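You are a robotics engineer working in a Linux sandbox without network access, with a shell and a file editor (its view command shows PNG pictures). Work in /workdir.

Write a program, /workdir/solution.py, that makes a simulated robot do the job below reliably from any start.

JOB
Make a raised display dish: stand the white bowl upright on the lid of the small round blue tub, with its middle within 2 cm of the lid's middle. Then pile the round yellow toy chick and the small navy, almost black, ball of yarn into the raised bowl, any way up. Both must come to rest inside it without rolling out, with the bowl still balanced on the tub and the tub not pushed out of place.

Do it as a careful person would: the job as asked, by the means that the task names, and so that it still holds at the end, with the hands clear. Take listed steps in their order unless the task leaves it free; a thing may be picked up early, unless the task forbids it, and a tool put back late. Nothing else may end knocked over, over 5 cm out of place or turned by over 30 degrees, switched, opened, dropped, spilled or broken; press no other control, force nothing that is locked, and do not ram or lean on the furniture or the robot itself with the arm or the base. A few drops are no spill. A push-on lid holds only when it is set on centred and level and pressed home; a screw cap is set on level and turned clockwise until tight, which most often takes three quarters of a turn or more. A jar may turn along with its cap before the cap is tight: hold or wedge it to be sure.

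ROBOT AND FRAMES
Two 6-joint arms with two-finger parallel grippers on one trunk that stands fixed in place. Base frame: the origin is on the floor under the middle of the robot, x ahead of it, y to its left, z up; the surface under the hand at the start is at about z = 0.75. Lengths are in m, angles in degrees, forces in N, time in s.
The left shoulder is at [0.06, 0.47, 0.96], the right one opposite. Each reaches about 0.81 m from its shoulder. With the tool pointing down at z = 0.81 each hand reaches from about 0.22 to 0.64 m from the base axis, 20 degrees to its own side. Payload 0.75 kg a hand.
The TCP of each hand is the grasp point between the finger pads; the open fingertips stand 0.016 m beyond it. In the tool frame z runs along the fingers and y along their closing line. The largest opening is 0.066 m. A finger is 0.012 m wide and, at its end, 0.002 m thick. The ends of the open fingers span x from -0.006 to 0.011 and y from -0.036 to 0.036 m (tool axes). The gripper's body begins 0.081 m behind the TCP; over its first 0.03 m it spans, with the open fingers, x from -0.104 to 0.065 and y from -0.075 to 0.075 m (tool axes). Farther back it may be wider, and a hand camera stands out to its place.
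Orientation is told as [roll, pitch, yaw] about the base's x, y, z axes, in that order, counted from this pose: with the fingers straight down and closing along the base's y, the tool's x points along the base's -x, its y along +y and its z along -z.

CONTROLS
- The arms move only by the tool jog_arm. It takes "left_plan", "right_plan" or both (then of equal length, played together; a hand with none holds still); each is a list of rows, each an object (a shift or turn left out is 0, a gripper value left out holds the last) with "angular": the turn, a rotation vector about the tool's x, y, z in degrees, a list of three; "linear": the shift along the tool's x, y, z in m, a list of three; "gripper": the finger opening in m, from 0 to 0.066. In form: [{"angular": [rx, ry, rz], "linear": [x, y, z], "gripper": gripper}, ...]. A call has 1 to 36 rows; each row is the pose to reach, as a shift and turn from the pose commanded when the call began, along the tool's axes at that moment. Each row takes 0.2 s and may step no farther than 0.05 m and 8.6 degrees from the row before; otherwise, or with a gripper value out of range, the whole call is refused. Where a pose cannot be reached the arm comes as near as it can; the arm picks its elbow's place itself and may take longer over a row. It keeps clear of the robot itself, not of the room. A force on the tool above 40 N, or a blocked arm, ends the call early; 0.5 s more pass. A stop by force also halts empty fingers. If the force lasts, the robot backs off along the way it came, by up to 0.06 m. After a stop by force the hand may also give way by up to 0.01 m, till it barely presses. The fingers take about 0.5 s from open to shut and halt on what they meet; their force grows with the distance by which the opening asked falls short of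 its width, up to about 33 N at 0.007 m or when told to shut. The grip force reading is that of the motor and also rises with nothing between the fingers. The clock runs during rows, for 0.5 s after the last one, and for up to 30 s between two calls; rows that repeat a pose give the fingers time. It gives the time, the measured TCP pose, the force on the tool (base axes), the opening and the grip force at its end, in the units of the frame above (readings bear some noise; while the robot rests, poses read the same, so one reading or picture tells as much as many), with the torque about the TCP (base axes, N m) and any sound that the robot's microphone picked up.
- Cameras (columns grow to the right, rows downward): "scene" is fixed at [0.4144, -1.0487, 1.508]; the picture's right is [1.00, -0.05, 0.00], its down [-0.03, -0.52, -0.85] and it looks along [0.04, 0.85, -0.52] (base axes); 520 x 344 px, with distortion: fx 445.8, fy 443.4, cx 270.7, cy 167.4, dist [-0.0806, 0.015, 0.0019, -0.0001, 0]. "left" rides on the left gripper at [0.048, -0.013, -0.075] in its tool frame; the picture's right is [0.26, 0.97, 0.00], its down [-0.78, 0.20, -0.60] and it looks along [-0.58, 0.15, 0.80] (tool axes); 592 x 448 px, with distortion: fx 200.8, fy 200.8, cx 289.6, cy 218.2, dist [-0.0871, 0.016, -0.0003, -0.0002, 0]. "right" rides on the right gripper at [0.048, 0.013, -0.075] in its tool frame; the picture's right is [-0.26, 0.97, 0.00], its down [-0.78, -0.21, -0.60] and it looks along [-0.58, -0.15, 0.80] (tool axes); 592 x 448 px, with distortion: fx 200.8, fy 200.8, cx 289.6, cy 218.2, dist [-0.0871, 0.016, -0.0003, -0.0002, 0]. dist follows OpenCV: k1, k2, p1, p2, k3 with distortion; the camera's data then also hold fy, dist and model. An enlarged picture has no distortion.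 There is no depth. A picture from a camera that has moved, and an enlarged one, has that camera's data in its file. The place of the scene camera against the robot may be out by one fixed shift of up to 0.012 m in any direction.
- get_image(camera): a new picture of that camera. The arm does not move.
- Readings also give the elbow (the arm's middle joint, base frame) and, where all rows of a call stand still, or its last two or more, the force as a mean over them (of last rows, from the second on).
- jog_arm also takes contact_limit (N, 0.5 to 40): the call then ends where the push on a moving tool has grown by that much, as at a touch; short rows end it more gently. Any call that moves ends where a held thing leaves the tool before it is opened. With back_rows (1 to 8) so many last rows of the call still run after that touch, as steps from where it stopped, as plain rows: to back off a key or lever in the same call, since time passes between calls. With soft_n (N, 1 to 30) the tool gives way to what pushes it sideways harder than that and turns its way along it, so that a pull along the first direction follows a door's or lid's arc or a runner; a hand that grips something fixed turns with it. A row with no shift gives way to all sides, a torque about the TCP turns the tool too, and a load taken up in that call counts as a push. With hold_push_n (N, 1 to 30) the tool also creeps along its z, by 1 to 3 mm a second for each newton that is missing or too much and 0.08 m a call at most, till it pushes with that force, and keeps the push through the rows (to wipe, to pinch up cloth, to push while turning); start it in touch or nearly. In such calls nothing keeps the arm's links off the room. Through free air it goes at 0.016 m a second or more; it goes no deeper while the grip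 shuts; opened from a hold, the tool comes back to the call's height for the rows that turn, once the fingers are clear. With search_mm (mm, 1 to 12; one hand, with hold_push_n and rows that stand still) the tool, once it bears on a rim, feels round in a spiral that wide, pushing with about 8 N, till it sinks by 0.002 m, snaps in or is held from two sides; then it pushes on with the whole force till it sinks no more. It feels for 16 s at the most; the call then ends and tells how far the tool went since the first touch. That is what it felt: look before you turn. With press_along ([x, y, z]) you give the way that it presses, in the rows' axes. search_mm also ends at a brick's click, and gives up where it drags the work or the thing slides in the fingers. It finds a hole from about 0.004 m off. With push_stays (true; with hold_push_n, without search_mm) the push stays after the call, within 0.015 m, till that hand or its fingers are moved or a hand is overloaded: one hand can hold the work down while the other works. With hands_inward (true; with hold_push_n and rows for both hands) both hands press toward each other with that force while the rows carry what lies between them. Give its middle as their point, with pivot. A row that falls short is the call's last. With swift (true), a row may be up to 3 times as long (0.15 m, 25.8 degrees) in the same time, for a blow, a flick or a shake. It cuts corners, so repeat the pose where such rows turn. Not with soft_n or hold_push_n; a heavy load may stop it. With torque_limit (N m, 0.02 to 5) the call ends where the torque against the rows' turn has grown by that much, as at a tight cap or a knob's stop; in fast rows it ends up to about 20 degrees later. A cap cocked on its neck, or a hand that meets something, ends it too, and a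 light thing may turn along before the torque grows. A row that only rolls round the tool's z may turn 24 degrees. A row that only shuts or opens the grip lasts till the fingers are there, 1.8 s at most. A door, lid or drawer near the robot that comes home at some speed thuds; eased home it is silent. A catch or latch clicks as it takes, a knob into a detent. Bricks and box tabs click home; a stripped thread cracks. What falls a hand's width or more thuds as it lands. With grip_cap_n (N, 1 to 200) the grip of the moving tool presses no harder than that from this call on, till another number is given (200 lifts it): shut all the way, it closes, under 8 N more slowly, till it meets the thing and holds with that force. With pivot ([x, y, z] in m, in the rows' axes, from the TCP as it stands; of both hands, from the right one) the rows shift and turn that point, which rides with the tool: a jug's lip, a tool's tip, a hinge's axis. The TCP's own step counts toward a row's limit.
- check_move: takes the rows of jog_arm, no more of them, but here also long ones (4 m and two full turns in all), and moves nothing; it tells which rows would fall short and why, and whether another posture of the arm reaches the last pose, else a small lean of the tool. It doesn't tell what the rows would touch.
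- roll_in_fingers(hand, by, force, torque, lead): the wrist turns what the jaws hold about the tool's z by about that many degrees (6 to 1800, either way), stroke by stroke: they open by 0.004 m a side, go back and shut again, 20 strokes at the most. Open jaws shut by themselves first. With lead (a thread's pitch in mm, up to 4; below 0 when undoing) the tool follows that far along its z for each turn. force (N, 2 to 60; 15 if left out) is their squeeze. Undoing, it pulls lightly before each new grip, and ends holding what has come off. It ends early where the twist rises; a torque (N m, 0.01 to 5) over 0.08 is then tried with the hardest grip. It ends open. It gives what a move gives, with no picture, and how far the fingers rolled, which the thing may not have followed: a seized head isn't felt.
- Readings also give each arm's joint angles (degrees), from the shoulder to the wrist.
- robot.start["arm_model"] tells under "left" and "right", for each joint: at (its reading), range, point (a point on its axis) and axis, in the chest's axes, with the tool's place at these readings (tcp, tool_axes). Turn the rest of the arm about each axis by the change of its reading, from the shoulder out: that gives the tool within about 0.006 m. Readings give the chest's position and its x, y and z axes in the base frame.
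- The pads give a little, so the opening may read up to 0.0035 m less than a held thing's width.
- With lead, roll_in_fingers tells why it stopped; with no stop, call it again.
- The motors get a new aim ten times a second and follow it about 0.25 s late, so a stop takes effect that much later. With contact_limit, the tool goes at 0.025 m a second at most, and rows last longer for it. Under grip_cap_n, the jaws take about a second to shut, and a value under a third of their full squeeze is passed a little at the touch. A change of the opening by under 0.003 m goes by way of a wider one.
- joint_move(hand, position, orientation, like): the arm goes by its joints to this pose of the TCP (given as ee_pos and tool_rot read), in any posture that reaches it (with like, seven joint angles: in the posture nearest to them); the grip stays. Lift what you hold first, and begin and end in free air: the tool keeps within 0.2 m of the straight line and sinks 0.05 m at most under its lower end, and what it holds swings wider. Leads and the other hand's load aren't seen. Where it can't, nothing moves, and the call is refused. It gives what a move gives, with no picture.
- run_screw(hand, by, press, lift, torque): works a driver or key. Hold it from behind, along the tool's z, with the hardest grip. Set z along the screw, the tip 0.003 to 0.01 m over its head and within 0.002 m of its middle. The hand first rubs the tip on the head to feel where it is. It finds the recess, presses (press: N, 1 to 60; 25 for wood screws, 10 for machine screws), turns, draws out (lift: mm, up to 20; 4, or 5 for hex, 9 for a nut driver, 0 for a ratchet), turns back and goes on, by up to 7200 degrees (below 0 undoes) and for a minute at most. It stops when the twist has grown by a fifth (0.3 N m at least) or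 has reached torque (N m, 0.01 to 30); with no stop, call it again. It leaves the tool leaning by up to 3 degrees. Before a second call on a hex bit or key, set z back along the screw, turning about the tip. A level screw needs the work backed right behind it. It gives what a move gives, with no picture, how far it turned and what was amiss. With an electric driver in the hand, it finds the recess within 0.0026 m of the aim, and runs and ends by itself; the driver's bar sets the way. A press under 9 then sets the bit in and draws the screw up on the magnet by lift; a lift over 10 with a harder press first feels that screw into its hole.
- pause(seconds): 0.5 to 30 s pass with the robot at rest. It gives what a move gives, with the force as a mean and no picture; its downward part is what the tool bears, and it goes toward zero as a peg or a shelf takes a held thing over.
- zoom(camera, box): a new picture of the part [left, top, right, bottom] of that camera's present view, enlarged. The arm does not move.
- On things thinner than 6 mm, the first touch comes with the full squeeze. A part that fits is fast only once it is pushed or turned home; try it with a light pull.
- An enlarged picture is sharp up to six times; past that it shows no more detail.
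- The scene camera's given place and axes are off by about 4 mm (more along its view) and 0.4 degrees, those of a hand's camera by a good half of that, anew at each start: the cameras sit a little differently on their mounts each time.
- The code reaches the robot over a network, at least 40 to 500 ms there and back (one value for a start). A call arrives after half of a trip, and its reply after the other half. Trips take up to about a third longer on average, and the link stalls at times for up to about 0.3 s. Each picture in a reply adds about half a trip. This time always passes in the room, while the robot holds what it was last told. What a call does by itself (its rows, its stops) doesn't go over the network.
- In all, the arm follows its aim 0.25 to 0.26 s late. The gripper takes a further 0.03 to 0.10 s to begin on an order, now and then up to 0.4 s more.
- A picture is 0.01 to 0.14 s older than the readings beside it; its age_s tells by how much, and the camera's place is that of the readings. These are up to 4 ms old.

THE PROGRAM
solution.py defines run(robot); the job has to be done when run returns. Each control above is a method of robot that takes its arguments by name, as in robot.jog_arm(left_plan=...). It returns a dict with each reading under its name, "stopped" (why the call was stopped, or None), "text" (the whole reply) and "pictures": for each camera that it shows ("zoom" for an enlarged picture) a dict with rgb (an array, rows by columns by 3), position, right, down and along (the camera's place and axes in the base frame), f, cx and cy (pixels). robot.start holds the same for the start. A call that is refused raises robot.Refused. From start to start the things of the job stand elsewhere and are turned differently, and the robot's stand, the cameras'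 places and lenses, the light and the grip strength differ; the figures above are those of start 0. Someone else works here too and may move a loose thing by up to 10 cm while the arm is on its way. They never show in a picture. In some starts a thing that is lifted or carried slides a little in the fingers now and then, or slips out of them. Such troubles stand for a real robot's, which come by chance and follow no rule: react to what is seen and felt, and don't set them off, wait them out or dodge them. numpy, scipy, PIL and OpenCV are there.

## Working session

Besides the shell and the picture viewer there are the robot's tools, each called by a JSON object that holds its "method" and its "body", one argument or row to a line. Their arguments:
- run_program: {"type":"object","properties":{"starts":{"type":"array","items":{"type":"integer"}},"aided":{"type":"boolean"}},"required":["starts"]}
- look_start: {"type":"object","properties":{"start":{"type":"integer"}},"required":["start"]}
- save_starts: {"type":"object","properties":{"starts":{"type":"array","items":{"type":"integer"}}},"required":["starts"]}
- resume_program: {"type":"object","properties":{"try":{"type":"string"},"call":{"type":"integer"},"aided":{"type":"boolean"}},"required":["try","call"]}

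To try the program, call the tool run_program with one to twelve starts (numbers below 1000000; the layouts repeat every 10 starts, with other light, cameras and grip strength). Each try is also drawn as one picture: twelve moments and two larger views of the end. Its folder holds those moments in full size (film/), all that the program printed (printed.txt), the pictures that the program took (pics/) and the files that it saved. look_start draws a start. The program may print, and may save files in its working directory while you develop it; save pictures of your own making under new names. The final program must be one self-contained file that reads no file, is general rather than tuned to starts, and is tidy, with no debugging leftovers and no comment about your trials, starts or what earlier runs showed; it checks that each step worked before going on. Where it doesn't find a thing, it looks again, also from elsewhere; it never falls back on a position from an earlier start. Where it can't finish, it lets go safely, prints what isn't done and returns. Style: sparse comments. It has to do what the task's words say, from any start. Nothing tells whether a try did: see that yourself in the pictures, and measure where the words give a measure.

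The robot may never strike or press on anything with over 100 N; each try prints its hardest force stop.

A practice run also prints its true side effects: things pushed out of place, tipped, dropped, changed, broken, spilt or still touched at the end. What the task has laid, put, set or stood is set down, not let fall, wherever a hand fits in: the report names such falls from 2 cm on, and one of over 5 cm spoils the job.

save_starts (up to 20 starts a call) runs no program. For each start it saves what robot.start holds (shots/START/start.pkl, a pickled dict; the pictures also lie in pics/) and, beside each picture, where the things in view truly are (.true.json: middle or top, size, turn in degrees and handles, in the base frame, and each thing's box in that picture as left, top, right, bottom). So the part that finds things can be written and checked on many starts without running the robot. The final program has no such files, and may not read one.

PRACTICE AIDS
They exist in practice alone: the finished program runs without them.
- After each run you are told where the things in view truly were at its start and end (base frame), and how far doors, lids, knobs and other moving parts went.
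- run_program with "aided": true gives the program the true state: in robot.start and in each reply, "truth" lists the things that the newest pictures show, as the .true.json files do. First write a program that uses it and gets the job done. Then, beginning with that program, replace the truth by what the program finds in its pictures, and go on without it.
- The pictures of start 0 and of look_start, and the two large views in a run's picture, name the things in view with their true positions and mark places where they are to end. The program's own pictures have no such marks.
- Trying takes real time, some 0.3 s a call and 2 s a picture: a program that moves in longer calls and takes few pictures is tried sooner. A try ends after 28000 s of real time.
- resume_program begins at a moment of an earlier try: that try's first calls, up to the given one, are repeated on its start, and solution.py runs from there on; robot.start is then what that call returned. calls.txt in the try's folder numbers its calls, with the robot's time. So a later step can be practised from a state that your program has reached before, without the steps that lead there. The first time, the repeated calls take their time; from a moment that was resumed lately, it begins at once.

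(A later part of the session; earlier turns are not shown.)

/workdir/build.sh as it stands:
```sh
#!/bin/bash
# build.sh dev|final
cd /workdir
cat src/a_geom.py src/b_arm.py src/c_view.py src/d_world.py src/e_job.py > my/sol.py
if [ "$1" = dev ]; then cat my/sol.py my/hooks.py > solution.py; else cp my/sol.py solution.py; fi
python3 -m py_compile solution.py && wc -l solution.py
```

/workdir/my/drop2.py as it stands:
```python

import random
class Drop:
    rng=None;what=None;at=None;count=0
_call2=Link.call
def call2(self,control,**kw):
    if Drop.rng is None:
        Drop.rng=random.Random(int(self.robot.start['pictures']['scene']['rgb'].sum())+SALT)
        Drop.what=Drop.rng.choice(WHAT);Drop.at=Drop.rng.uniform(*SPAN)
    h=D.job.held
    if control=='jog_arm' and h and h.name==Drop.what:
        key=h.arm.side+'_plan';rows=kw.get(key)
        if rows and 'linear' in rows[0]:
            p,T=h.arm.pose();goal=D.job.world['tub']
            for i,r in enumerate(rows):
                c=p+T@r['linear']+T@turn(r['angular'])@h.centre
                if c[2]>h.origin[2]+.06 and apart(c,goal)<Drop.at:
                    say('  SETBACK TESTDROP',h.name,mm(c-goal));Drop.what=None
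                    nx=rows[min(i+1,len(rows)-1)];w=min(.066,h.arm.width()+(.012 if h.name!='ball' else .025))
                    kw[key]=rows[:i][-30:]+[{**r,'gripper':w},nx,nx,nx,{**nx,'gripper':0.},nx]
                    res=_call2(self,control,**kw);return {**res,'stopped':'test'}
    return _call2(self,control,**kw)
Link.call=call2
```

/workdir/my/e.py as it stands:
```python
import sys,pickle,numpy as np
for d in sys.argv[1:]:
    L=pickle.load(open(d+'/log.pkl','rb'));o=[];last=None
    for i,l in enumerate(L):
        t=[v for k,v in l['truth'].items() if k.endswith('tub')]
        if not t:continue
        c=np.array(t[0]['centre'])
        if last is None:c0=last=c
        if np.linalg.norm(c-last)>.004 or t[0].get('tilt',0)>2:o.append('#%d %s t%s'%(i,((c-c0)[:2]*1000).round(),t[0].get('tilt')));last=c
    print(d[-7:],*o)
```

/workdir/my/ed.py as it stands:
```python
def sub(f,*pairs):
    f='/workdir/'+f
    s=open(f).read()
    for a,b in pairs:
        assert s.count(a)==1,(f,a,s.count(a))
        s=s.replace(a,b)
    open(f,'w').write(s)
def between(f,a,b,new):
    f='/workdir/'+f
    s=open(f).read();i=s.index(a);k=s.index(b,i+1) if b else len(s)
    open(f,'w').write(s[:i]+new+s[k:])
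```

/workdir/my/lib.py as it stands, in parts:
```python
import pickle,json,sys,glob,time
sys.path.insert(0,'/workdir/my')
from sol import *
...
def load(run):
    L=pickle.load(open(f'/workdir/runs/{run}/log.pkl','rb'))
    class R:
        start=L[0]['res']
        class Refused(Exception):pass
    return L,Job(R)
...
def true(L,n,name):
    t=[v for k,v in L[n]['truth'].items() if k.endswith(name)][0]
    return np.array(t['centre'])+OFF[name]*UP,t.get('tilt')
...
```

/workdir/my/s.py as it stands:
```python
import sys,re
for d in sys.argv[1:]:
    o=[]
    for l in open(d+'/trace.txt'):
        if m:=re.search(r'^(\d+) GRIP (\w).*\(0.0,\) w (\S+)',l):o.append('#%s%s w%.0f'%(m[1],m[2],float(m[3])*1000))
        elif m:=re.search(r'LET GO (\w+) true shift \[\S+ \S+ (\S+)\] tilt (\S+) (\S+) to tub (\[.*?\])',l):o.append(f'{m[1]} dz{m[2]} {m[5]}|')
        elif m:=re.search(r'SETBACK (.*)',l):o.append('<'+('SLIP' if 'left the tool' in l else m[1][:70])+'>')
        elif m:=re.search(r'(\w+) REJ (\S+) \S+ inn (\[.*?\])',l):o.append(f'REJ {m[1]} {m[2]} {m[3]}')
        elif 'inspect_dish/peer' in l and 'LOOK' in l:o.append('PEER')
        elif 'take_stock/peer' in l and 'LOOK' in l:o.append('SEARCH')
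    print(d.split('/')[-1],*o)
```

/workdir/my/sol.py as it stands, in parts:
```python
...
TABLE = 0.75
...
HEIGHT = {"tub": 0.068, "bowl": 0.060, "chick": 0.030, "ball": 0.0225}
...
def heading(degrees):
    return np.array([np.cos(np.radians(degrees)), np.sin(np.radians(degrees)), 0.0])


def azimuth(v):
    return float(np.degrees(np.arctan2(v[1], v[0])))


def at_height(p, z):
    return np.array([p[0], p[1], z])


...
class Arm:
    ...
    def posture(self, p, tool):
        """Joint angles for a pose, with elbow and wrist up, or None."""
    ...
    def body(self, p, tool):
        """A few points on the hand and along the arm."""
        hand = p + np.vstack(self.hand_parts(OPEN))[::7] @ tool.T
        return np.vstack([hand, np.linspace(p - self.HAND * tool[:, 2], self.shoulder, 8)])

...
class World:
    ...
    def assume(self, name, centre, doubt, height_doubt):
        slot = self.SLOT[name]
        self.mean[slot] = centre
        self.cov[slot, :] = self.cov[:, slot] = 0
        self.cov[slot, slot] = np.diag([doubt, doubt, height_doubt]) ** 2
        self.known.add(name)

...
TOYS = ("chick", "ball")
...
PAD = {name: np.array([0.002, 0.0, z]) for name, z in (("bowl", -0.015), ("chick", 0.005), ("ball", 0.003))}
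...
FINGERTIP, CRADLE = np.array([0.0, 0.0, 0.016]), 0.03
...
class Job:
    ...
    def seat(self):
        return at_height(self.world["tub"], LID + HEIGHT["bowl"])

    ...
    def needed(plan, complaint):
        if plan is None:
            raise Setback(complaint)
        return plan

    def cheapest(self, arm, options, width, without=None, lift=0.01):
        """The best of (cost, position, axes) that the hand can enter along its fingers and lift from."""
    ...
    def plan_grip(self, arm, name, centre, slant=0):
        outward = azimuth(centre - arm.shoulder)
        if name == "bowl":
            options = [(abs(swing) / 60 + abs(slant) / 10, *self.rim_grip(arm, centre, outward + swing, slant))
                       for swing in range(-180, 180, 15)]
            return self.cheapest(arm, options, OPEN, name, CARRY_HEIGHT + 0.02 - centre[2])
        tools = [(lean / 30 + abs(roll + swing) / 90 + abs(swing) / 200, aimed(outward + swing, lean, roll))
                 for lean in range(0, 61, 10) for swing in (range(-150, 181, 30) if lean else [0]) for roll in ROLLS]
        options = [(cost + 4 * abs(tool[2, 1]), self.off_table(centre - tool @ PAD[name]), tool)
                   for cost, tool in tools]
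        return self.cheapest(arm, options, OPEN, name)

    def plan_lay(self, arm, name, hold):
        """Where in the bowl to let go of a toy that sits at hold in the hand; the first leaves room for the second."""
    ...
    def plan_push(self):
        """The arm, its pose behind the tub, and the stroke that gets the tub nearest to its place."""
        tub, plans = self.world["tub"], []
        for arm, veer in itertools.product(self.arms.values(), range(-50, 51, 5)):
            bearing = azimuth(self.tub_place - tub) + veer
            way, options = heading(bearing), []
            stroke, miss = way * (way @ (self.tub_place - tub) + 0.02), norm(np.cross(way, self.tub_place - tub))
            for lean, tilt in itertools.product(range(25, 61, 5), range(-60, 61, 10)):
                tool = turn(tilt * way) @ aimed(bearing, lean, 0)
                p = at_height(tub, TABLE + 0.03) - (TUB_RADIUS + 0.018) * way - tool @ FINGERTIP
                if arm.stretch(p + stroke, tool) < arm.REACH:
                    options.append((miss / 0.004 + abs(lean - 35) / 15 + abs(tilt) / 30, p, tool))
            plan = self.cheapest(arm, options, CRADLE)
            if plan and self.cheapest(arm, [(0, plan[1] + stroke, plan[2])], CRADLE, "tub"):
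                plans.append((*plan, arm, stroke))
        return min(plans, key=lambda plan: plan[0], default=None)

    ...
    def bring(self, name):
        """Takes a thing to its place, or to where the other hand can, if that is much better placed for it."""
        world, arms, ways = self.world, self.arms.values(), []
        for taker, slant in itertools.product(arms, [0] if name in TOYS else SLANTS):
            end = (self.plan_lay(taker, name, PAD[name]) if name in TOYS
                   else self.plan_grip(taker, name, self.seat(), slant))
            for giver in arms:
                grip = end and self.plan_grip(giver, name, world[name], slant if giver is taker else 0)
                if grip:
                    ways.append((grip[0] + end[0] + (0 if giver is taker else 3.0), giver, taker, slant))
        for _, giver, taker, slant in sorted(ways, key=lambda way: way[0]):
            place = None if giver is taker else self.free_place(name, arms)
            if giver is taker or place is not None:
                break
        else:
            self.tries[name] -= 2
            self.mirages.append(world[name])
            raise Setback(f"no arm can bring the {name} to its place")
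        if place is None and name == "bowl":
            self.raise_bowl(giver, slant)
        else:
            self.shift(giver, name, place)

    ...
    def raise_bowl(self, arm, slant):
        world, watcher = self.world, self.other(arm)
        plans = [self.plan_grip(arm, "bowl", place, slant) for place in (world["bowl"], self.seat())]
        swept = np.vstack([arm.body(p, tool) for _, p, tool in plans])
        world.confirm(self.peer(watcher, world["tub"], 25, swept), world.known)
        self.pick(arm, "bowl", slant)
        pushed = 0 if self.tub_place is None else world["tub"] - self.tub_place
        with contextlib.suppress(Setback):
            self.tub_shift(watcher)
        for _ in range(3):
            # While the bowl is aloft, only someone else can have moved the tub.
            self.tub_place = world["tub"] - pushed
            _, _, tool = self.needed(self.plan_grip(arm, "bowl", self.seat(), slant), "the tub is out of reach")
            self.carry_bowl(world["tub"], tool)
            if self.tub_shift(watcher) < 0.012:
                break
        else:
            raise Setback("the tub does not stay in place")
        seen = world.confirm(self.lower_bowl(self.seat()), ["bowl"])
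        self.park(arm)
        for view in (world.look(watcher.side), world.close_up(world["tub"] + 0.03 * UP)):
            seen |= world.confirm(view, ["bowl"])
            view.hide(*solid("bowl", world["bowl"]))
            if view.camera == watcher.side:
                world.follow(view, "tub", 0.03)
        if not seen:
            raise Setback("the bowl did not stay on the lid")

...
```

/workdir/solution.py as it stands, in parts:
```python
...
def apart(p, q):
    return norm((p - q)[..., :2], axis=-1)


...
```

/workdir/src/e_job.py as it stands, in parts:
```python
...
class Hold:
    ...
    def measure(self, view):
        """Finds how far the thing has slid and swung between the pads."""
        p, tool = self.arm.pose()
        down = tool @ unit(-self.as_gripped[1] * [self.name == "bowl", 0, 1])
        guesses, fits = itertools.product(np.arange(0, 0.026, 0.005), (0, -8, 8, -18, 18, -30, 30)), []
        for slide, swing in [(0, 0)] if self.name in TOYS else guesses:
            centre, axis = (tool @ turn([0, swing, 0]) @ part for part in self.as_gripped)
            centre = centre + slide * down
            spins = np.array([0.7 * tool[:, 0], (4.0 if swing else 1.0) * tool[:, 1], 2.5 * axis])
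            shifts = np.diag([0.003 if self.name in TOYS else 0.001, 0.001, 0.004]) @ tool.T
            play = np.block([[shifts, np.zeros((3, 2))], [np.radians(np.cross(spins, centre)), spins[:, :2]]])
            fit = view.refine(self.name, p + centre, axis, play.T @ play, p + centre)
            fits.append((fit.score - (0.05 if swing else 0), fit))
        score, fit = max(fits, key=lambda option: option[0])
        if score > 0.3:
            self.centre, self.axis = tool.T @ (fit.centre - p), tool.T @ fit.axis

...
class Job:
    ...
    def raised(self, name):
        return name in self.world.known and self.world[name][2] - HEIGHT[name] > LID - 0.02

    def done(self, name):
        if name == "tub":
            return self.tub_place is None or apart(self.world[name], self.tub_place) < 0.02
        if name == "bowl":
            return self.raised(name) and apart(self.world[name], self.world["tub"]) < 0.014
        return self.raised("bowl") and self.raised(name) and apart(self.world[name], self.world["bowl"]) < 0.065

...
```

```bash
cd /workdir; grep -n "push_tub_back\|   tub " runs/022_start85/trace.txt | sed -n '8,40p' | cut -c1-140; cat > my/p5.py <<'EOF'
import sys,pickle,json,time;sys.path.insert(0,'my')
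from sol import *
np.set_printoptions(precision=3,suppress=True,linewidth=200)
L=pickle.load(open(sys.argv[1]+'/log.pkl','rb'))
class R:start=L[0]['res']
j=Job(R);w=j.world
W=[l for l in L[:int(sys.argv[2])+1] if 'world' in l][-1]['world'];w.mean,w.cov,w.known=W['mean'],W['cov'],W['known']
for s,a in j.arms.items():a.offset=w[s][:6]
j.tub_place=np.array(eval(sys.argv[3]))
print({n:w[n] for n in w.known})
_c=Job.cheapest
def c(self,arm,options,*a,**k):
    r=_c(self,arm,options,*a,**k);print(arm.side[0],len(options),'%.1f'%min([o[0] for o in options]+[99]),r and '%.1f'%r[0],end=' | ');return r
Job.cheapest=c
print(j.plan_push())
EOF
python3 my/p5.py runs/022_start85 62 "[.562,-.035,.818]"
```

```text
44:      tub ok 0.98 1.00 inn [-2 6 3] -> [562 -36 818]  TRUE err [-0 -1 0] tilt 0
62:      tub REJ 0.96 1.00 inn [44 121 -0] -> [562 -36 818]  TRUE err [-45 -123 0] tilt 0
63:      tub ok 0.96 1.00 inn [0 0 -0] -> [606 85 818]  TRUE err [-1 -2 -0] tilt 0
78:      tub ok 0.84 1.00 inn [-4 -0 8] -> [604 85 818]  TRUE err [-3 -2 0] tilt 0
82:      tub ok 0.97 1.00 inn [-1 2 1] -> [604 85 819]  TRUE err [-3 -2 1] tilt 0
86:      tub ok 0.79 1.00 inn [-3 5 1] -> [603 87 819]  TRUE err [-4 -0 1] tilt 0
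94:      tub ok 0.94 1.00 inn [17 2 -1] -> [602 89 819]  TRUE err [-5 2 1] tilt 0
101:      tub ok 0.95 1.00 inn [7 -4 1] -> [602 89 820]  TRUE err [-5 2 2] tilt 0
104:60 MOVE push_tub_back/travel l 126.6 [627 200 955] err [-1 1 -5] lean 46 F [-28.3 5.6 -2.6] w 0.0543
105:61 MOVE push_tub_back/travel l 128.6 [627 198 847] err [-1 -1 0] lean 46 F [6.4 0.0 5.9] w 0.0543
106:62 LOOK push_tub_back/watch left
108:      tub ok 0.80 0.88 inn [-2 2 -4] -> [601 89 819]  TRUE err [-6 2 1] tilt 0
110:64 MOVE see_to/push_tub_back l 132.7 [641 142 795] err [3 -1 4] lean 46 F [-26.6 9.2 6.0] w 0.0306
111:65 MOVE see_to/push_tub_back l 133.9 [635 143 786] err [-3 -1 -5] lean 46 F [5.1 -1.7 2.9] w 0.0306
112:66 MOVE see_to/push_tub_back l 135.1 [637 142 789] err [-1 -1 -2] lean 46 F [-18.8 5.2 0.9] w 0.0306
113:67 MOVE see_to/push_tub_back l 142.1 [541 45 776] err [-3 4 -15] lean 45 F [15.9 -8.1 -9.5] w 0.0306
114:68 MOVE push_tub_back/withdraw l 144.7 [525 107 827] err [-4 0 -11] lean 44 F [16.6 -9.2 -8.9] w 0.0306
115:69 LOOK push_tub_back/watch left
116:      tub ok 0.63 0.42 inn [-73 63 -1] -> [489 22 818]  TRUE err [-5 -6 -0] tilt 0
131:      tub ok 0.96 0.94 inn [-9 9 14] -> [489 25 818]  TRUE err [-5 -3 -0] tilt 0
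143:      tub ok 0.94 0.84 inn [-5 6 14] -> [489 26 818]  TRUE err [-5 -2 0] tilt 0
148:      tub ok 0.91 1.00 inn [4 10 4] -> [489 30 818]  TRUE err [-5 2 0] tilt 0
168:      tub ok 0.99 1.00 inn [-2 1 -1] -> [489 29 818]  TRUE err [-4 -0 0] tilt 0
176:      tub ok 0.82 0.75 inn [-1 2 0] -> [489 29 818]  TRUE err [-4 -0 0] tilt 0
193:      tub ok 0.88 0.77 inn [1 -3 -1] -> [487 30 818]  TRUE err [-6 3 -0] tilt 0
200:      tub ok 0.73 0.58 inn [13 -12 -5] -> [488 30 818]  TRUE err [-5 3 -0] tilt 0
205:      tub ok 0.74 0.56 inn [3 -5 -2] -> [487 30 818]  TRUE err [-6 3 -0] tilt 0
210:      tub ok 0.81 0.60 inn [4 -3 -2] -> [488 31 818]  TRUE err [-5 4 -0] tilt 0
236:      tub ok 0.79 1.00 inn [1 -1 -3] -> [488 32 818]  TRUE err [-5 5 -0] tilt 0
242:      tub ok 0.87 1.00 inn [3 -2 -2] -> [487 32 818]  TRUE err [-6 5 -0] tilt 0
247:      tub ok 0.93 1.00 inn [3 -3 -1] -> [487 32 817]  TRUE err [-6 5 -1] tilt 0
252:      tub ok 0.89 1.00 inn [3 -3 -1] -> [487 32 817]  TRUE err [-6 5 -1] tilt 0
{'chick': array([0.29 , 0.316, 0.78 ]), 'bowl': array([ 0.545, -0.069,  0.81 ]), 'ball': array([0.329, 0.19 , 0.773]), 'tub': array([0.602, 0.089, 0.819])}
l 3 27.2 None | l 6 25.0 None | l 10 22.5 None | l 14 20.0 None | l 17 17.6 None | l 20 14.7 19.0 | l 1 0.0 2.5 | l 24 12.1 15.6 | l 1 0.0 None | l 26 9.4 11.2 | l 1 0.0 None | l 28 6.6 7.8 | l 1 0.0 None | l 30 3.9 4.7 | l 1 0.0 None | l 31 1.4 2.1 | l 1 0.0 None | l 32 3.9 4.5 | l 1 0.0 None | l 34 6.6 7.0 | l 1 0.0 None | l 37 9.4 9.8 | l 1 0.0 None | l 37 12.1 12.4 | l 1 0.0 None | l 40 14.4 14.9 | l 1 0.0 None | l 43 16.9 17.9 | l 1 0.0 None | l 46 19.3 19.4 | l 1 0.0 None | l 50 21.5 22.1 | l 1 0.0 None | l 56 23.3 23.3 | l 1 0.0 1.4 | l 61 25.2 25.8 | l 1 0.0 0.8 | r 0 99.0 None | r 0 99.0 None | r 0 99.0 None | r 0 99.0 None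 | r 0 99.0 None | r 0 99.0 None | r 0 99.0 None | r 0 99.0 None | r 0 99.0 None | r 0 99.0 None | r 0 99.0 None | r 0 99.0 None | r 0 99.0 None | r 0 99.0 None | r 0 99.0 None | r 0 99.0 None | r 0 99.0 None | r 0 99.0 None | r 0 99.0 None | r 0 99.0 None | r 0 99.0 None | (np.float64(18.981787628782836), array([0.639, 0.143, 0.791]), array([[ 0.815,  0.562,  0.141],
       [ 0.481, -0.52 , -0.706],
       [-0.324,  0.643, -0.694]]), <sol.Arm object at 0x7ffaade9c1a0>, array([-0.093, -0.101,  0.   ]))
```

```bash
cd /workdir; cat > my/e1.py <<'EOF'
import sys; sys.path.insert(0,'/workdir/my')
from ed import *
sub('src/e_job.py',
('''if plan and self.cheapest(arm, [(0, plan[1] + stroke, plan[2])], CRADLE, "tub"):''','''if plan and arm.posture(plan[1] + stroke, plan[2]) is not None:'''),
('abs(slant) / 10','slant / 30'),
('''            end = (self.plan_lay(taker, name, PAD[name]) if name in TOYS
                   else self.plan_grip(taker, name, self.seat(), slant))
''','''            beyond = self.seat() + 0.01 * heading(azimuth(self.seat() - taker.shoulder))
            end = self.plan_lay(taker, name, PAD[name]) if name in TOYS else self.plan_grip(taker, name, beyond, slant)
'''),
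('''        swept = np.vstack([arm.body(p, tool) for _, p, tool in plans])
''','''        swept = np.vstack([arm.body(*self.needed(plan, "the tub is out of reach")[1:]) for plan in plans])
'''))
EOF
python3 my/e1.py; ./build.sh dev; awk 'length>120 {print FILENAME": "FNR": "length}' src/*.py
cat > my/p6.py <<'EOF'
import sys,pickle,json,time;sys.path.insert(0,'my')
from sol import *
for i in range(10):
    S=pickle.load(open(f'shots/{i}/start.pkl','rb'))
    T={t['name'].split()[-1]:np.array(t['centre']) for c in('scene','left','right') for t in json.load(open(f'shots/{i}/pics/000_{c}.true.json'))['things']}
    class R:start=S
    j=Job(R);w=j.world;t=time.time()
    for n in HEIGHT:w.assume(n,at_height(T[n],TABLE+HEIGHT[n]),.01,.01)
    j.raise_bowl=lambda a,s:print(i,a.side,s,'%.1f'%(time.time()-t));j.shift=lambda a,n,p:print(i,'relay',a.side,p)
    j.bring('bowl')
EOF
python3 my/p6.py; (echo; echo "SALT=1;WHAT=['bowl'];SPAN=(0.04,0.095)"; cat my/drop2.py) >> solution.py
```

```text
1363 solution.py
0 right 0 0.1
1 right 0 0.1
2 right 30 0.0
3 right 0 0.1
4 right 0 0.1
5 right 0 0.0
6 right 0 0.1
7 right 0 0.0
8 right 0 0.1
9 right 0 0.0
```

{"method": "run_program", "body": {
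  "starts": [85,71,73,76,77],
  "aided": true
}}

```text
start 85: the program ran to its end; ended at 344 s after 166 calls; force stops 0; side effects: none; picture: runs/023_start85/film.png
truly, at the start (base frame, m): white bowl middle [0.324, -0.327, 0.781], turned 0.0 degrees; blue tub lid middle [0.562, -0.035, 0.814], turned -107.0 degrees; yellow toy chick middle [0.572, 0.138, 0.774], turned 74.0 degrees; navy yarn ball middle [0.334, 0.187, 0.772], turned 145.0 degrees; blue tub middle [0.562, -0.035, 0.78], turned -107.0 degrees; purple toy tulip middle [0.69, -0.062, 0.767], turned -86.0 degrees
truly, at the end (base frame, m): white bowl middle [0.565, -0.036, 0.849], turned -112.0 degrees; blue tub lid middle [0.563, -0.034, 0.814], turned -126.0 degrees; yellow toy chick middle [0.584, -0.016, 0.854], turned -30.0 degrees; navy yarn ball middle [0.545, -0.052, 0.847], turned 118.0 degrees
truly, parts that move: trolley castor turns from 0 (shut) to 360 (open) degrees: 0 at the start, 0 to 0 on the way, 0 at the end; trolley wheel turns from 0 (shut) to 360 (open) degrees: 0 at the start, 0 to 0 on the way, 0 at the end; top white drawer unit drawer slides from 0 (shut) to 475 (open) mm: 0 at the start, 0 to 0 on the way, 0 at the end; second white drawer unit drawer slides from 0 (shut) to 475 (open) mm: -0 at the start, -0 to -0 on the way, -0 at the end; trolley wheel turns from 0 (shut) to 360 (open) degrees: 0 at the start, 0 to 0 on the way, 0 at the end; trolley wheel turns from 0 (shut) to 360 (open) degrees: 0 at the start, 0 to 0 on the way, 0 at the end; trolley wheel turns from 0 (shut) to 360 (open) degrees: 0 at the start, 0 to 0 on the way, 0 at the end; trolley castor turns from 0 (shut) to 360 (open) degrees: 0 at the start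, 0 to 0 on the way, 0 at the end
Setback: the right arm was stopped: stopped in row 11 (right hand): the held thing left the tool; the commanded pose is now the measured one
Setback: the right arm was stopped: test
Done.

start 71: the program ran to its end; ended at 223 s after 114 calls; force stops 0; side effects: none; picture: runs/023_start71/film.png
truly, at the start (base frame, m): white bowl middle [0.445, -0.206, 0.781], turned -8.0 degrees; blue tub lid middle [0.356, 0.105, 0.814], turned 53.0 degrees; yellow toy chick middle [0.43, 0.227, 0.774], turned -94.0 degrees; navy yarn ball middle [0.298, 0.273, 0.772], turned 99.0 degrees; blue tub middle [0.356, 0.105, 0.78], turned 53.0 degrees; purple toy tulip middle [0.64, 0.06, 0.767], turned -86.0 degrees; trolley wheel middle [0.552, 0.383, 0.765], turned to 0.0 degrees (shut 0.0, open 360.0)
truly, at the end (base frame, m): white bowl middle [0.349, 0.119, 0.849], turned 101.0 degrees; blue tub lid middle [0.348, 0.119, 0.814], turned 44.0 degrees; yellow toy chick middle [0.362, 0.107, 0.85], turned -38.0 degrees; navy yarn ball middle [0.332, 0.139, 0.845], turned 59.0 degrees; blue tub middle [0.348, 0.119, 0.78], turned 44.0 degrees
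truly, parts that move: trolley wheel turns from 0 (shut) to 360 (open) degrees: 0 at the start, 0 to 0 on the way, 0 at the end; trolley castor turns from 0 (shut) to 360 (open) degrees: 0 at the start, 0 to 0 on the way, 0 at the end; trolley wheel turns from 0 (shut) to 360 (open) degrees: 0 at the start, 0 to 0 on the way, 0 at the end; trolley castor turns from 0 (shut) to 360 (open) degrees: 0 at the start, 0 to 0 on the way, 0 at the end; trolley wheel turns from 0 (shut) to 360 (open) degrees: 0 at the start, 0 to 0 on the way, 0 at the end; trolley castor turns from 0 (shut) to 360 (open) degrees: 0 at the start, 0 to 0 on the way, 0 at the end
Setback: the right arm was stopped: test
Done.

start 73: the program ran to its end; ended at 248 s after 119 calls; force stops 0; side effects: none; picture: runs/023_start73/film.png
truly, at the start (base frame, m): white bowl middle [0.353, -0.207, 0.781], turned 81.0 degrees; blue tub lid middle [0.36, 0.005, 0.814], turned -12.0 degrees; yellow toy chick middle [0.507, 0.243, 0.774], turned -162.0 degrees; navy yarn ball middle [0.395, 0.156, 0.772], turned -32.0 degrees; blue tub middle [0.36, 0.005, 0.78], turned -12.0 degrees
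truly, at the end (base frame, m): white bowl middle [0.366, 0.013, 0.849], turned -109.0 degrees; blue tub lid middle [0.366, 0.009, 0.814], turned -38.0 degrees; yellow toy chick middle [0.381, -0.004, 0.853], turned 162.0 degrees; navy yarn ball middle [0.354, 0.031, 0.847], turned -30.0 degrees; blue tub middle [0.366, 0.009, 0.78], turned -38.0 degrees
truly, parts that move: trolley castor turns from 0 (shut) to 360 (open) degrees: 0 at the start, 0 to 0 on the way, 0 at the end; trolley wheel turns from 0 (shut) to 360 (open) degrees: 0 at the start, 0 to 0 on the way, 0 at the end; top white drawer unit drawer slides from 0 (shut) to 475 (open) mm: 0 at the start, 0 to 0 on the way, 0 at the end; trolley castor turns from 0 (shut) to 360 (open) degrees: 0 at the start, 0 to 0 on the way, 0 at the end; trolley wheel turns from 0 (shut) to 360 (open) degrees: 0 at the start, 0 to 0 on the way, 0 at the end; trolley castor turns from 0 (shut) to 360 (open) degrees: 0 at the start, 0 to 0 on the way, 0 at the end; trolley wheel turns from 0 (shut) to 360 (open) degrees: 0 at the start, 0 to 0 on the way, 0 at the end
Setback: the right arm was stopped: test
Done.

start 76: the program ran to its end; ended at 230 s after 112 calls; force stops 0; side effects: none; picture: runs/023_start76/film.png
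truly, at the start (base frame, m): white bowl middle [0.498, -0.197, 0.781], turned -144.0 degrees; blue tub lid middle [0.463, 0.009, 0.814], turned -123.0 degrees; yellow toy chick middle [0.46, 0.306, 0.774], turned 140.0 degrees; navy yarn ball middle [0.32, 0.057, 0.772], turned 42.0 degrees; blue tub middle [0.463, 0.009, 0.78], turned -123.0 degrees; purple toy tulip middle [0.629, 0.001, 0.767], turned -86.0 degrees; slate grey hand towel middle [0.666, -0.573, 0.816], its own corners [[0.82, -0.529, 0.837], [0.468, -0.546, 0.735], [0.509, -0.687, 0.819], [0.839, -0.715, 0.753]], 26% lying open
truly, at the end (base frame, m): white bowl middle [0.466, 0.01, 0.849], turned -93.0 degrees; blue tub lid middle [0.462, 0.014, 0.814], turned -122.0 degrees; yellow toy chick middle [0.485, -0.01, 0.854], turned 118.0 degrees; navy yarn ball middle [0.449, 0.031, 0.847], turned 36.0 degrees; blue tub middle [0.462, 0.014, 0.78], turned -122.0 degrees
truly, parts that move: trolley castor turns from 0 (shut) to 360 (open) degrees: 0 at the start, 0 to 0 on the way, 0 at the end; trolley wheel turns from 0 (shut) to 360 (open) degrees: 0 at the start, 0 to 0 on the way, 0 at the end; trolley castor turns from 0 (shut) to 360 (open) degrees: 0 at the start, 0 to 0 on the way, 0 at the end; trolley wheel turns from 0 (shut) to 360 (open) degrees: 0 at the start, 0 to 0 on the way, 0 at the end; trolley castor turns from 0 (shut) to 360 (open) degrees: 0 at the start, 0 to 0 on the way, 0 at the end; trolley wheel turns from 0 (shut) to 360 (open) degrees: 0 at the start, 0 to 0 on the way, 0 at the end; top white drawer unit drawer slides from 0 (shut) to 475 (open) mm: 0 at the start, 0 to 0 on the way, 0 at the end
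Setback: the right arm was stopped: test
Done.

start 77: the program ran to its end; ended at 303 s after 167 calls; force stops 0; side effects: none; picture: runs/023_start77/film.png
truly, at the start (base frame, m): white bowl middle [0.44, -0.387, 0.781], turned 175.0 degrees; blue tub lid middle [0.503, -0.122, 0.814], turned -177.0 degrees; yellow toy chick middle [0.559, 0.116, 0.774], turned -44.0 degrees; navy yarn ball middle [0.366, -0.05, 0.772], turned 143.0 degrees; blue tub middle [0.503, -0.122, 0.78], turned -177.0 degrees
truly, at the end (base frame, m): white bowl middle [0.525, -0.124, 0.849], turned -79.0 degrees; blue tub lid middle [0.523, -0.129, 0.814], turned 178.0 degrees; yellow toy chick middle [0.539, -0.113, 0.852], turned -109.0 degrees; navy yarn ball middle [0.505, -0.139, 0.847], turned 68.0 degrees; blue tub middle [0.523, -0.129, 0.78], turned 178.0 degrees
truly, parts that move: trolley castor turns from 0 (shut) to 360 (open) degrees: 0 at the start, 0 to 0 on the way, 0 at the end; trolley wheel turns from 0 (shut) to 360 (open) degrees: 0 at the start, 0 to 0 on the way, 0 at the end; trolley castor turns from 0 (shut) to 360 (open) degrees: 0 at the start, 0 to 0 on the way, 0 at the end; trolley wheel turns from 0 (shut) to 360 (open) degrees: 0 at the start, 0 to 0 on the way, 0 at the end; trolley castor turns from 0 (shut) to 360 (open) degrees: 0 at the start, 0 to 0 on the way, 0 at the end; trolley wheel turns from 0 (shut) to 360 (open) degrees: 0 at the start, 0 to 0 on the way, 0 at the end
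Setback: the right arm was stopped: test
Done.
```

```bash
cd /workdir; python3 my/s.py runs/023_*; python3 my/e.py runs/023_*
```

```text
023_start71 #12r w4 <TESTDROP bowl [20 -53 83]> <the right arm was stopped: test> PEER REJ tub 0.77 [-71 121 -0] REJ ball 0.77 [3 38 0] REJ bowl 0.89 [12 -38 -0] #53r w3 REJ tub 0.99 [-9 9 -0] bowl dz-3 [1 0 60]| REJ bowl 0.50 [-3 -14 -13] #81l w36 chick dz-10 [10 -8 38]| #101l w35 ball dz-11 [-16 20 27]|
023_start73 REJ bowl 0.73 [-13 -80 -1] #18r w4 <TESTDROP bowl [16 -66 74]> <the right arm was stopped: test> PEER REJ tub 1.00 [-33 92 0] REJ bowl 0.80 [7 -43 7] #58r w4 bowl dz-1 [0 4 60]| #86l w36 chick dz-7 [15 -13 41]| #106l w37 ball dz-9 [-12 22 29]|
023_start76 #11r w3 <TESTDROP bowl [13 -61 76]> <the right arm was stopped: test> PEER REJ tub 1.00 [-15 90 -0] REJ bowl 0.61 [7 -38 3] REJ bowl 0.83 [6 -38 1] #51r w3 bowl dz-1 [4 -4 60]| #79l w34 chick dz-5 [22 -23 41]| #99l w34 ball dz-8 [-13 17 29]|
023_start77 REJ bowl 0.51 [-69 8 -0] #18r w4 <TESTDROP bowl [-20 -72 88]> <the right arm was stopped: test> PEER REJ tub 0.99 [26 61 0] #54r w4 bowl dz-4 [3 -12 60]| #80l w36 chick dz-5 [-233 169 -38]| #102r w4 bowl dz-4 [2 5 60]| #134r w36 chick dz-8 [16 17 40]| #154r w36 ball dz-18 [-18 -10 29]|
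023_start85 REJ bowl 0.77 [-3 -60 1] #18r w4 <SLIP> PEER #41r w4 <TESTDROP bowl [15 -39 101]> <the right arm was stopped: test> PEER REJ tub 1.00 [-33 149 -0] REJ chick 0.77 [9 13 0] REJ bowl 0.72 [20 -89 6] #82r w5 bowl dz-1 [2 -2 60]| #109l w38 chick dz-7 [-277 38 -38]| #130r w36 chick dz-6 [21 18 42]| #152r w33 ball dz-11 [-18 -18 29]|
start71 #18 [-71. 119.] t0 #34 [0. 4.] t0 #53 [-8. 14.] t0
start73 #22 [-32.  92.] t0 #40 [3. 4.] t1
start76 #17 [-16.  91.] t0 #33 [ 3. -2.] t1 #51 [0. 4.] t0
start77 #24 [27. 61.] t0 #40 [20. -1.] t0 #102 [23. -4.] t2 #103 [20. -7.] t0
start85 #46 [-31. 148.] t0 #63 [ 2. -2.] t1
```

```bash
cd /workdir; awk '/^54 GRIP/,/^72 /' runs/023_start77/trace.txt | grep -v "chick ok\|ball ok" | cut -c1-140
```

```text
54 GRIP r 103.7 [378 -221 793] (0.0,) w 0.0041 22.5 F [-8.1 -5.9 5.9]
55 MOVE raise_bowl/pick r 106.5 [376 -226 897] err [-1 -3 -7] lean 18 F [-1.3 0.4 -14.3] w 0.0041
56 LOOK raise_bowl/tub_shift left
      tub ok 0.93 1.00 inn [3 -6 -2] -> [521 -129 817]  TRUE err [-3 -6 -1] tilt 0
57 LOOK carry_bowl/measure_hold right
      HOLD bowl 0.48 [5 -77 11] [0.2 -18.3] tilt [0.6 0.8] at [453 -226 910] TRUE err [2 9 -3] tilt 1
58 MOVE raise_bowl/carry_bowl r 110.5 [454 -173 897] err [-2 -2 -6] lean 18 F [-16.1 -10.2 -3.4] w 0.0037
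59 LOOK raise_bowl/tub_shift left
      tub ok 0.83 1.00 inn [1 -4 -3] -> [521 -130 817]  TRUE err [-3 -7 -1] tilt 0
60 LOOK lower_bowl/measure_hold right
      HOLD bowl 0.53 [5 -77 12] [0.1 -18.0] tilt [0.6 0.6] at [519 -131 910] TRUE err [-2 9 -4] tilt 2
61 MOVE raise_bowl/lower_bowl r 113.3 [462 -167 879] err [2 1 -1] lean 18 F [-11.9 -7.9 -0.8] w 0.0037
62 LOOK lower_bowl/measure_hold right
      HOLD bowl 0.51 [5 -77 12] [0.0 -18.1] tilt [-0.0 0.1] at [527 -126 892] TRUE err [-2 9 -3] tilt 1
63 MOVE raise_bowl/lower_bowl r 116.0 [461 -168 866] err [1 0 1] lean 19 F [2.9 3.5 4.7] w 0.0037
64 GRIP r 118.4 [461 -168 865] (0.036,) w 0.0357 0.1 F [0.6 1.4 0.5]
65 MOVE let_go/withdraw r 120.6 [445 -182 939] err [3 0 4] lean 19 F [-1.0 0.6 -9.5] w 0.0357
66 LOOK lower_bowl/let_go right
      LET GO bowl true shift [0 0 -4] tilt 2 0 to tub [3 -12 60] tub [525 -124 818]
      bowl ok 0.90 0.86 inn [1 -5 -0] -> [528 -131 878] [0.2 -1.0] TRUE err [-0 5 -0] tilt 0
67 MOVE park/rise r 122.1 [445 -181 961] err [0 0 1] lean 19 F [-1.2 -1.7 -10.2] w 0.0357
68 MOVE raise_bowl/park r 125.9 [152 -199 1002] err [2 1 2] lean 1 F [5.5 12.7 0.6] w 0.0357
69 LOOK bring/raise_bowl left
70 LOOK bring/raise_bowl scene
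      bowl ok 0.61 0.52 inn [-3 -12 1] -> [526 -134 878] [-1.1 0.9] TRUE err [-2 2 -0] tilt 0
      tub ok 0.90 0.90 inn [1 -5 -1] -> [522 -127 817]  TRUE err [-3 -3 -1] tilt 0
      bowl ok 0.82 1.00 inn [-1 -5 -0] -> [526 -138 878] [-2.2 0.6] TRUE err [-2 -2 -0] tilt 0
71 MOVE travel/rise l 131.6 [506 58 956] err [-2 1 -4] lean 50 F [-1.7 1.7 -8.0] w 0.03
72 MOVE pick/travel l 135.4 [531 132 959] err [1 0 -1] lean 20 F [-14.9 11.0 -4.4] w 0.03
```

```bash
cd /workdir; cat > my/e1.py <<'EOF'
import sys; sys.path.insert(0,'/workdir/my')
from ed import *
sub('src/e_job.py',
('''            return self.raised(name) and apart(self.world[name], self.world["tub"]) < 0.014
''','''            leeway = 0.019 if any(map(self.raised, TOYS)) else 0.013
            return self.raised(name) and apart(self.world[name], self.world["tub"]) < leeway
'''))
EOF
python3 my/e1.py; ./build.sh final; sed -n '/# The steps of the job/,$p' solution.py; python3 - <<'EOF'
import ast,re
s=open('/workdir/solution.py').read();t=ast.parse(s)
names=set()
for n in ast.walk(t):
    if isinstance(n,(ast.FunctionDef,ast.ClassDef)):names.add(n.name)
    if isinstance(n,ast.Name) and isinstance(n.ctx,ast.Store):names.add(n.id)
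    if isinstance(n,ast.Attribute) and isinstance(n.ctx,ast.Store):names.add(n.attr)
print('used once:',[n for n in names if len(re.findall(r'\b'+n+r'\b',s))<2])
for f in ast.walk(t):
    if isinstance(f,ast.FunctionDef):
        st={n.id for n in ast.walk(f) if isinstance(n,ast.Name) and isinstance(n.ctx,ast.Store)}|{a.arg for a in f.args.args}
        ld={n.id for n in ast.walk(f) if isinstance(n,ast.Name) and isinstance(n.ctx,ast.Load)}
        if st-ld-{'_'}:print(f.name,st-ld)
EOF
```

```text
1266 solution.py
    # The steps of the job

    def see_to(self, name):
        self.tries[name] -= 1
        if not self.world.known >= {"tub", "bowl", name}:
            self.tries[name] -= 2
            raise Setback("not found: " + ", ".join(sorted(set(HEIGHT) - self.world.known)))
        if name == "tub":
            self.push_tub_back()
        else:
            self.bring(name)

    def push_tub_back(self):
        """Slides the tub to its place, cradled low down between the fingertips."""
        world, plan = self.world, self.plan_push()
        self.tries["tub"] -= 1
        for toy in TOYS:
            if (plan is None or plan[0] > 7) and toy in world.known and apart(world[toy], world["tub"]) < 0.14:
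                arm = self.nearest_arms(world[toy])[0]
                place = self.free_place(toy, [arm])
                if place is not None and self.plan_grip(arm, toy, world[toy]):
                    return self.shift(arm, toy, place)
        _, p, tool, arm, stroke = self.needed(plan, "no hand can push the tub back")
        behind = p - world["tub"]
        self.park(self.other(arm))
        self.travel(arm, *self.overhead(arm, p - 0.08 * tool[:, 2], tool))
        if self.watch(arm, "tub"):
            arm.fingers(CRADLE)
            arm.settle(world["tub"] + behind, tool, within=0.004)
            arm.move(world["tub"] + behind + stroke, tool, 0.03, touching=True)
            world.assume("tub", self.tub_place, 0.03, 0.001)
            self.withdraw(arm, LID + 0.02)
            self.watch(arm, "tub")

    def bring(self, name):
        """Takes a thing to its place, or to where the other hand can, if that is much better placed for it."""
        world, arms, ways = self.world, self.arms.values(), []
        for taker, slant in itertools.product(arms, [0] if name in TOYS else SLANTS):
            beyond = self.seat() + 0.01 * heading(azimuth(self.seat() - taker.shoulder))
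            end = self.plan_lay(taker, name, PAD[name]) if name in TOYS else self.plan_grip(taker, name, beyond, slant)
            for giver in arms:
                grip = end and self.plan_grip(giver, name, world[name], slant if giver is taker else 0)
                if grip:
                    ways.append((grip[0] + end[0] + (0 if giver is taker else 3.0), giver, taker, slant))
        for _, giver, taker, slant in sorted(ways, key=lambda way: way[0]):
            place = None if giver is taker else self.free_place(name, arms)
            if giver is taker or place is not None:
                break
        else:
            self.tries[name] -= 2
            self.mirages.append(world[name])
            raise Setback(f"no arm can bring the {name} to its place")
        if place is None and name == "bowl":
            self.raise_bowl(giver, slant)
        else:
            self.shift(giver, name, place)

    def shift(self, arm, name, place):
        """Takes a thing to a place on the table or, with none given, into the bowl."""
        world = self.world
        self.park(self.other(arm))
        self.pick(arm, name)
        if place is None:
            view = self.lay()
        else:
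            tool = self.needed(self.plan_grip(arm, name, place), f"there is no room to set the {name} down")[2]
            view = self.set_on_table(at_height(place, min(place[2], world[name][2])), tool)
        world.confirm(view, world.known - {name})
        self.needed(world.follow(view, name, 0.06), f"the {name} is not seen where it was put")

    def raise_bowl(self, arm, slant):
        world, watcher = self.world, self.other(arm)
        plans = [self.plan_grip(arm, "bowl", place, slant) for place in (world["bowl"], self.seat())]
        swept = np.vstack([arm.body(*self.needed(plan, "the tub is out of reach")[1:]) for plan in plans])
        world.confirm(self.peer(watcher, world["tub"], 25, swept), world.known)
        self.pick(arm, "bowl", slant)
        pushed = 0 if self.tub_place is None else world["tub"] - self.tub_place
        with contextlib.suppress(Setback):
            self.tub_shift(watcher)
        for _ in range(3):
            # While the bowl is aloft, only someone else can have moved the tub.
            self.tub_place = world["tub"] - pushed
            _, _, tool = self.needed(self.plan_grip(arm, "bowl", self.seat(), slant), "the tub is out of reach")
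            self.carry_bowl(world["tub"], tool)
            if self.tub_shift(watcher) < 0.012:
                break
        else:
            raise Setback("the tub does not stay in place")
        seen = world.confirm(self.lower_bowl(self.seat()), ["bowl"])
        self.park(arm)
        for view in (world.look(watcher.side), world.close_up(world["tub"] + 0.03 * UP)):
            seen |= world.confirm(view, ["bowl"])
            view.hide(*solid("bowl", world["bowl"]))
            if view.camera == watcher.side:
                world.follow(view, "tub", 0.03)
        if not seen:
            raise Setback("the bowl did not stay on the lid")

    def tub_shift(self, watcher):
        for camera in (watcher.side, "scene"):
            view = self.world.look(camera)
            view.hide(*self.held.solid())
            shift = self.world.follow(view, "tub")
            if shift is not None:
                return shift
        raise Setback("the tub is not seen under the bowl")

    def lay(self):
        world, hold, arm = self.world, self.held, self.held.arm
        self.measure_hold()
        for _ in range(3):
            planned_for = hold.centre
            _, p, tool = self.needed(self.plan_lay(arm, hold.name, hold.centre), "the hand does not fit into the bowl")
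            spot = p - world["bowl"]
            above = world["bowl"][2] + 0.06
            self.travel(arm, *self.overhead(arm, p + (above - p[2]) * tool[:, 2] / tool[2, 2], tool), above)
            view = self.measure_hold()
            if norm(hold.centre - planned_for) < 0.005:
                break
        if view.refine("bowl", world["bowl"], UP, standing(0.004, 2.0, 0.006), world["bowl"]).score < 0.32:
            if not world.confirm(world.close_up(world["tub"] + 0.03 * UP), ["bowl"]):
                raise Setback("the bowl is not where it was")
        arm.settle(world["bowl"] + spot - 0.025 * tool[:, 2], tool, within=0.004)
        arm.lower(world["bowl"] + spot, tool, 0.03)
        return self.let_go(LID + BOWL_FLOOR + HEIGHT[hold.name])

    def free_hands(self):
        """Sets down what a hand still holds, and draws both hands back."""
        hold = self.held
        if hold and hold.gripped():
            self.set_on_table(hold.origin, hold.origin_tool)
        elif hold:
            self.world.assume(hold.name, at_height(hold.place(), TABLE + HEIGHT[hold.name]), 0.2, 0.007)
            self.held = None
        for arm in self.arms.values():
            self.withdraw(arm, min(arm.pose()[0][2] + 0.06, 0.92))
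        self.park_both()
        for arm in self.arms.values():
            if arm.width() < 0.03:
                arm.fingers(OPEN)

    def give_up(self):
        """Leaves the hands empty and clear, as far as they can still be moved."""
        with contextlib.suppress(Setback):
            self.free_hands()
        with contextlib.suppress(Setback):
            if self.held:
                self.let_go(self.held.origin[2])
                self.park_both()

    def work(self):
        """Does the job; returns what is amiss at the end."""
        world, pictures = self.world, self.link.state["pictures"]
        view = world.view("scene", pictures["scene"])
        unsure = not all([self.spot(view, name) for name in HEIGHT])
        for side in self.arms:
            world.confirm(world.view(side, pictures[side]), world.known)
        troubled = False
        for _ in range(40):
            try:
                if unsure:
                    self.free_hands()
                    self.take_stock(closely=troubled)
                due = list(filter(self.due, UNDONE))
                if unsure and not due:
                    break
                unsure, troubled = not due, False
                if due:
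                    self.see_to(due[0])
            except Setback as setback:
                print(f"Setback: {setback}")
                unsure = troubled = True
        else:
            self.give_up()
        return [UNDONE[name] for name in UNDONE if not self.done(name)]


def run(robot):
    amiss = Job(robot).work()
    print("Not done: " + "; ".join(amiss) if amiss else "Done.")
used once: ['__getitem__', 'run']
```

```bash
cd /workdir; sed -i 's/\[self.name == "bowl", 0, 1\]/[1, 0, 1]/' src/e_job.py; ./build.sh final; cp solution.py my/final_v3.py
```

```text
1266 solution.py
```

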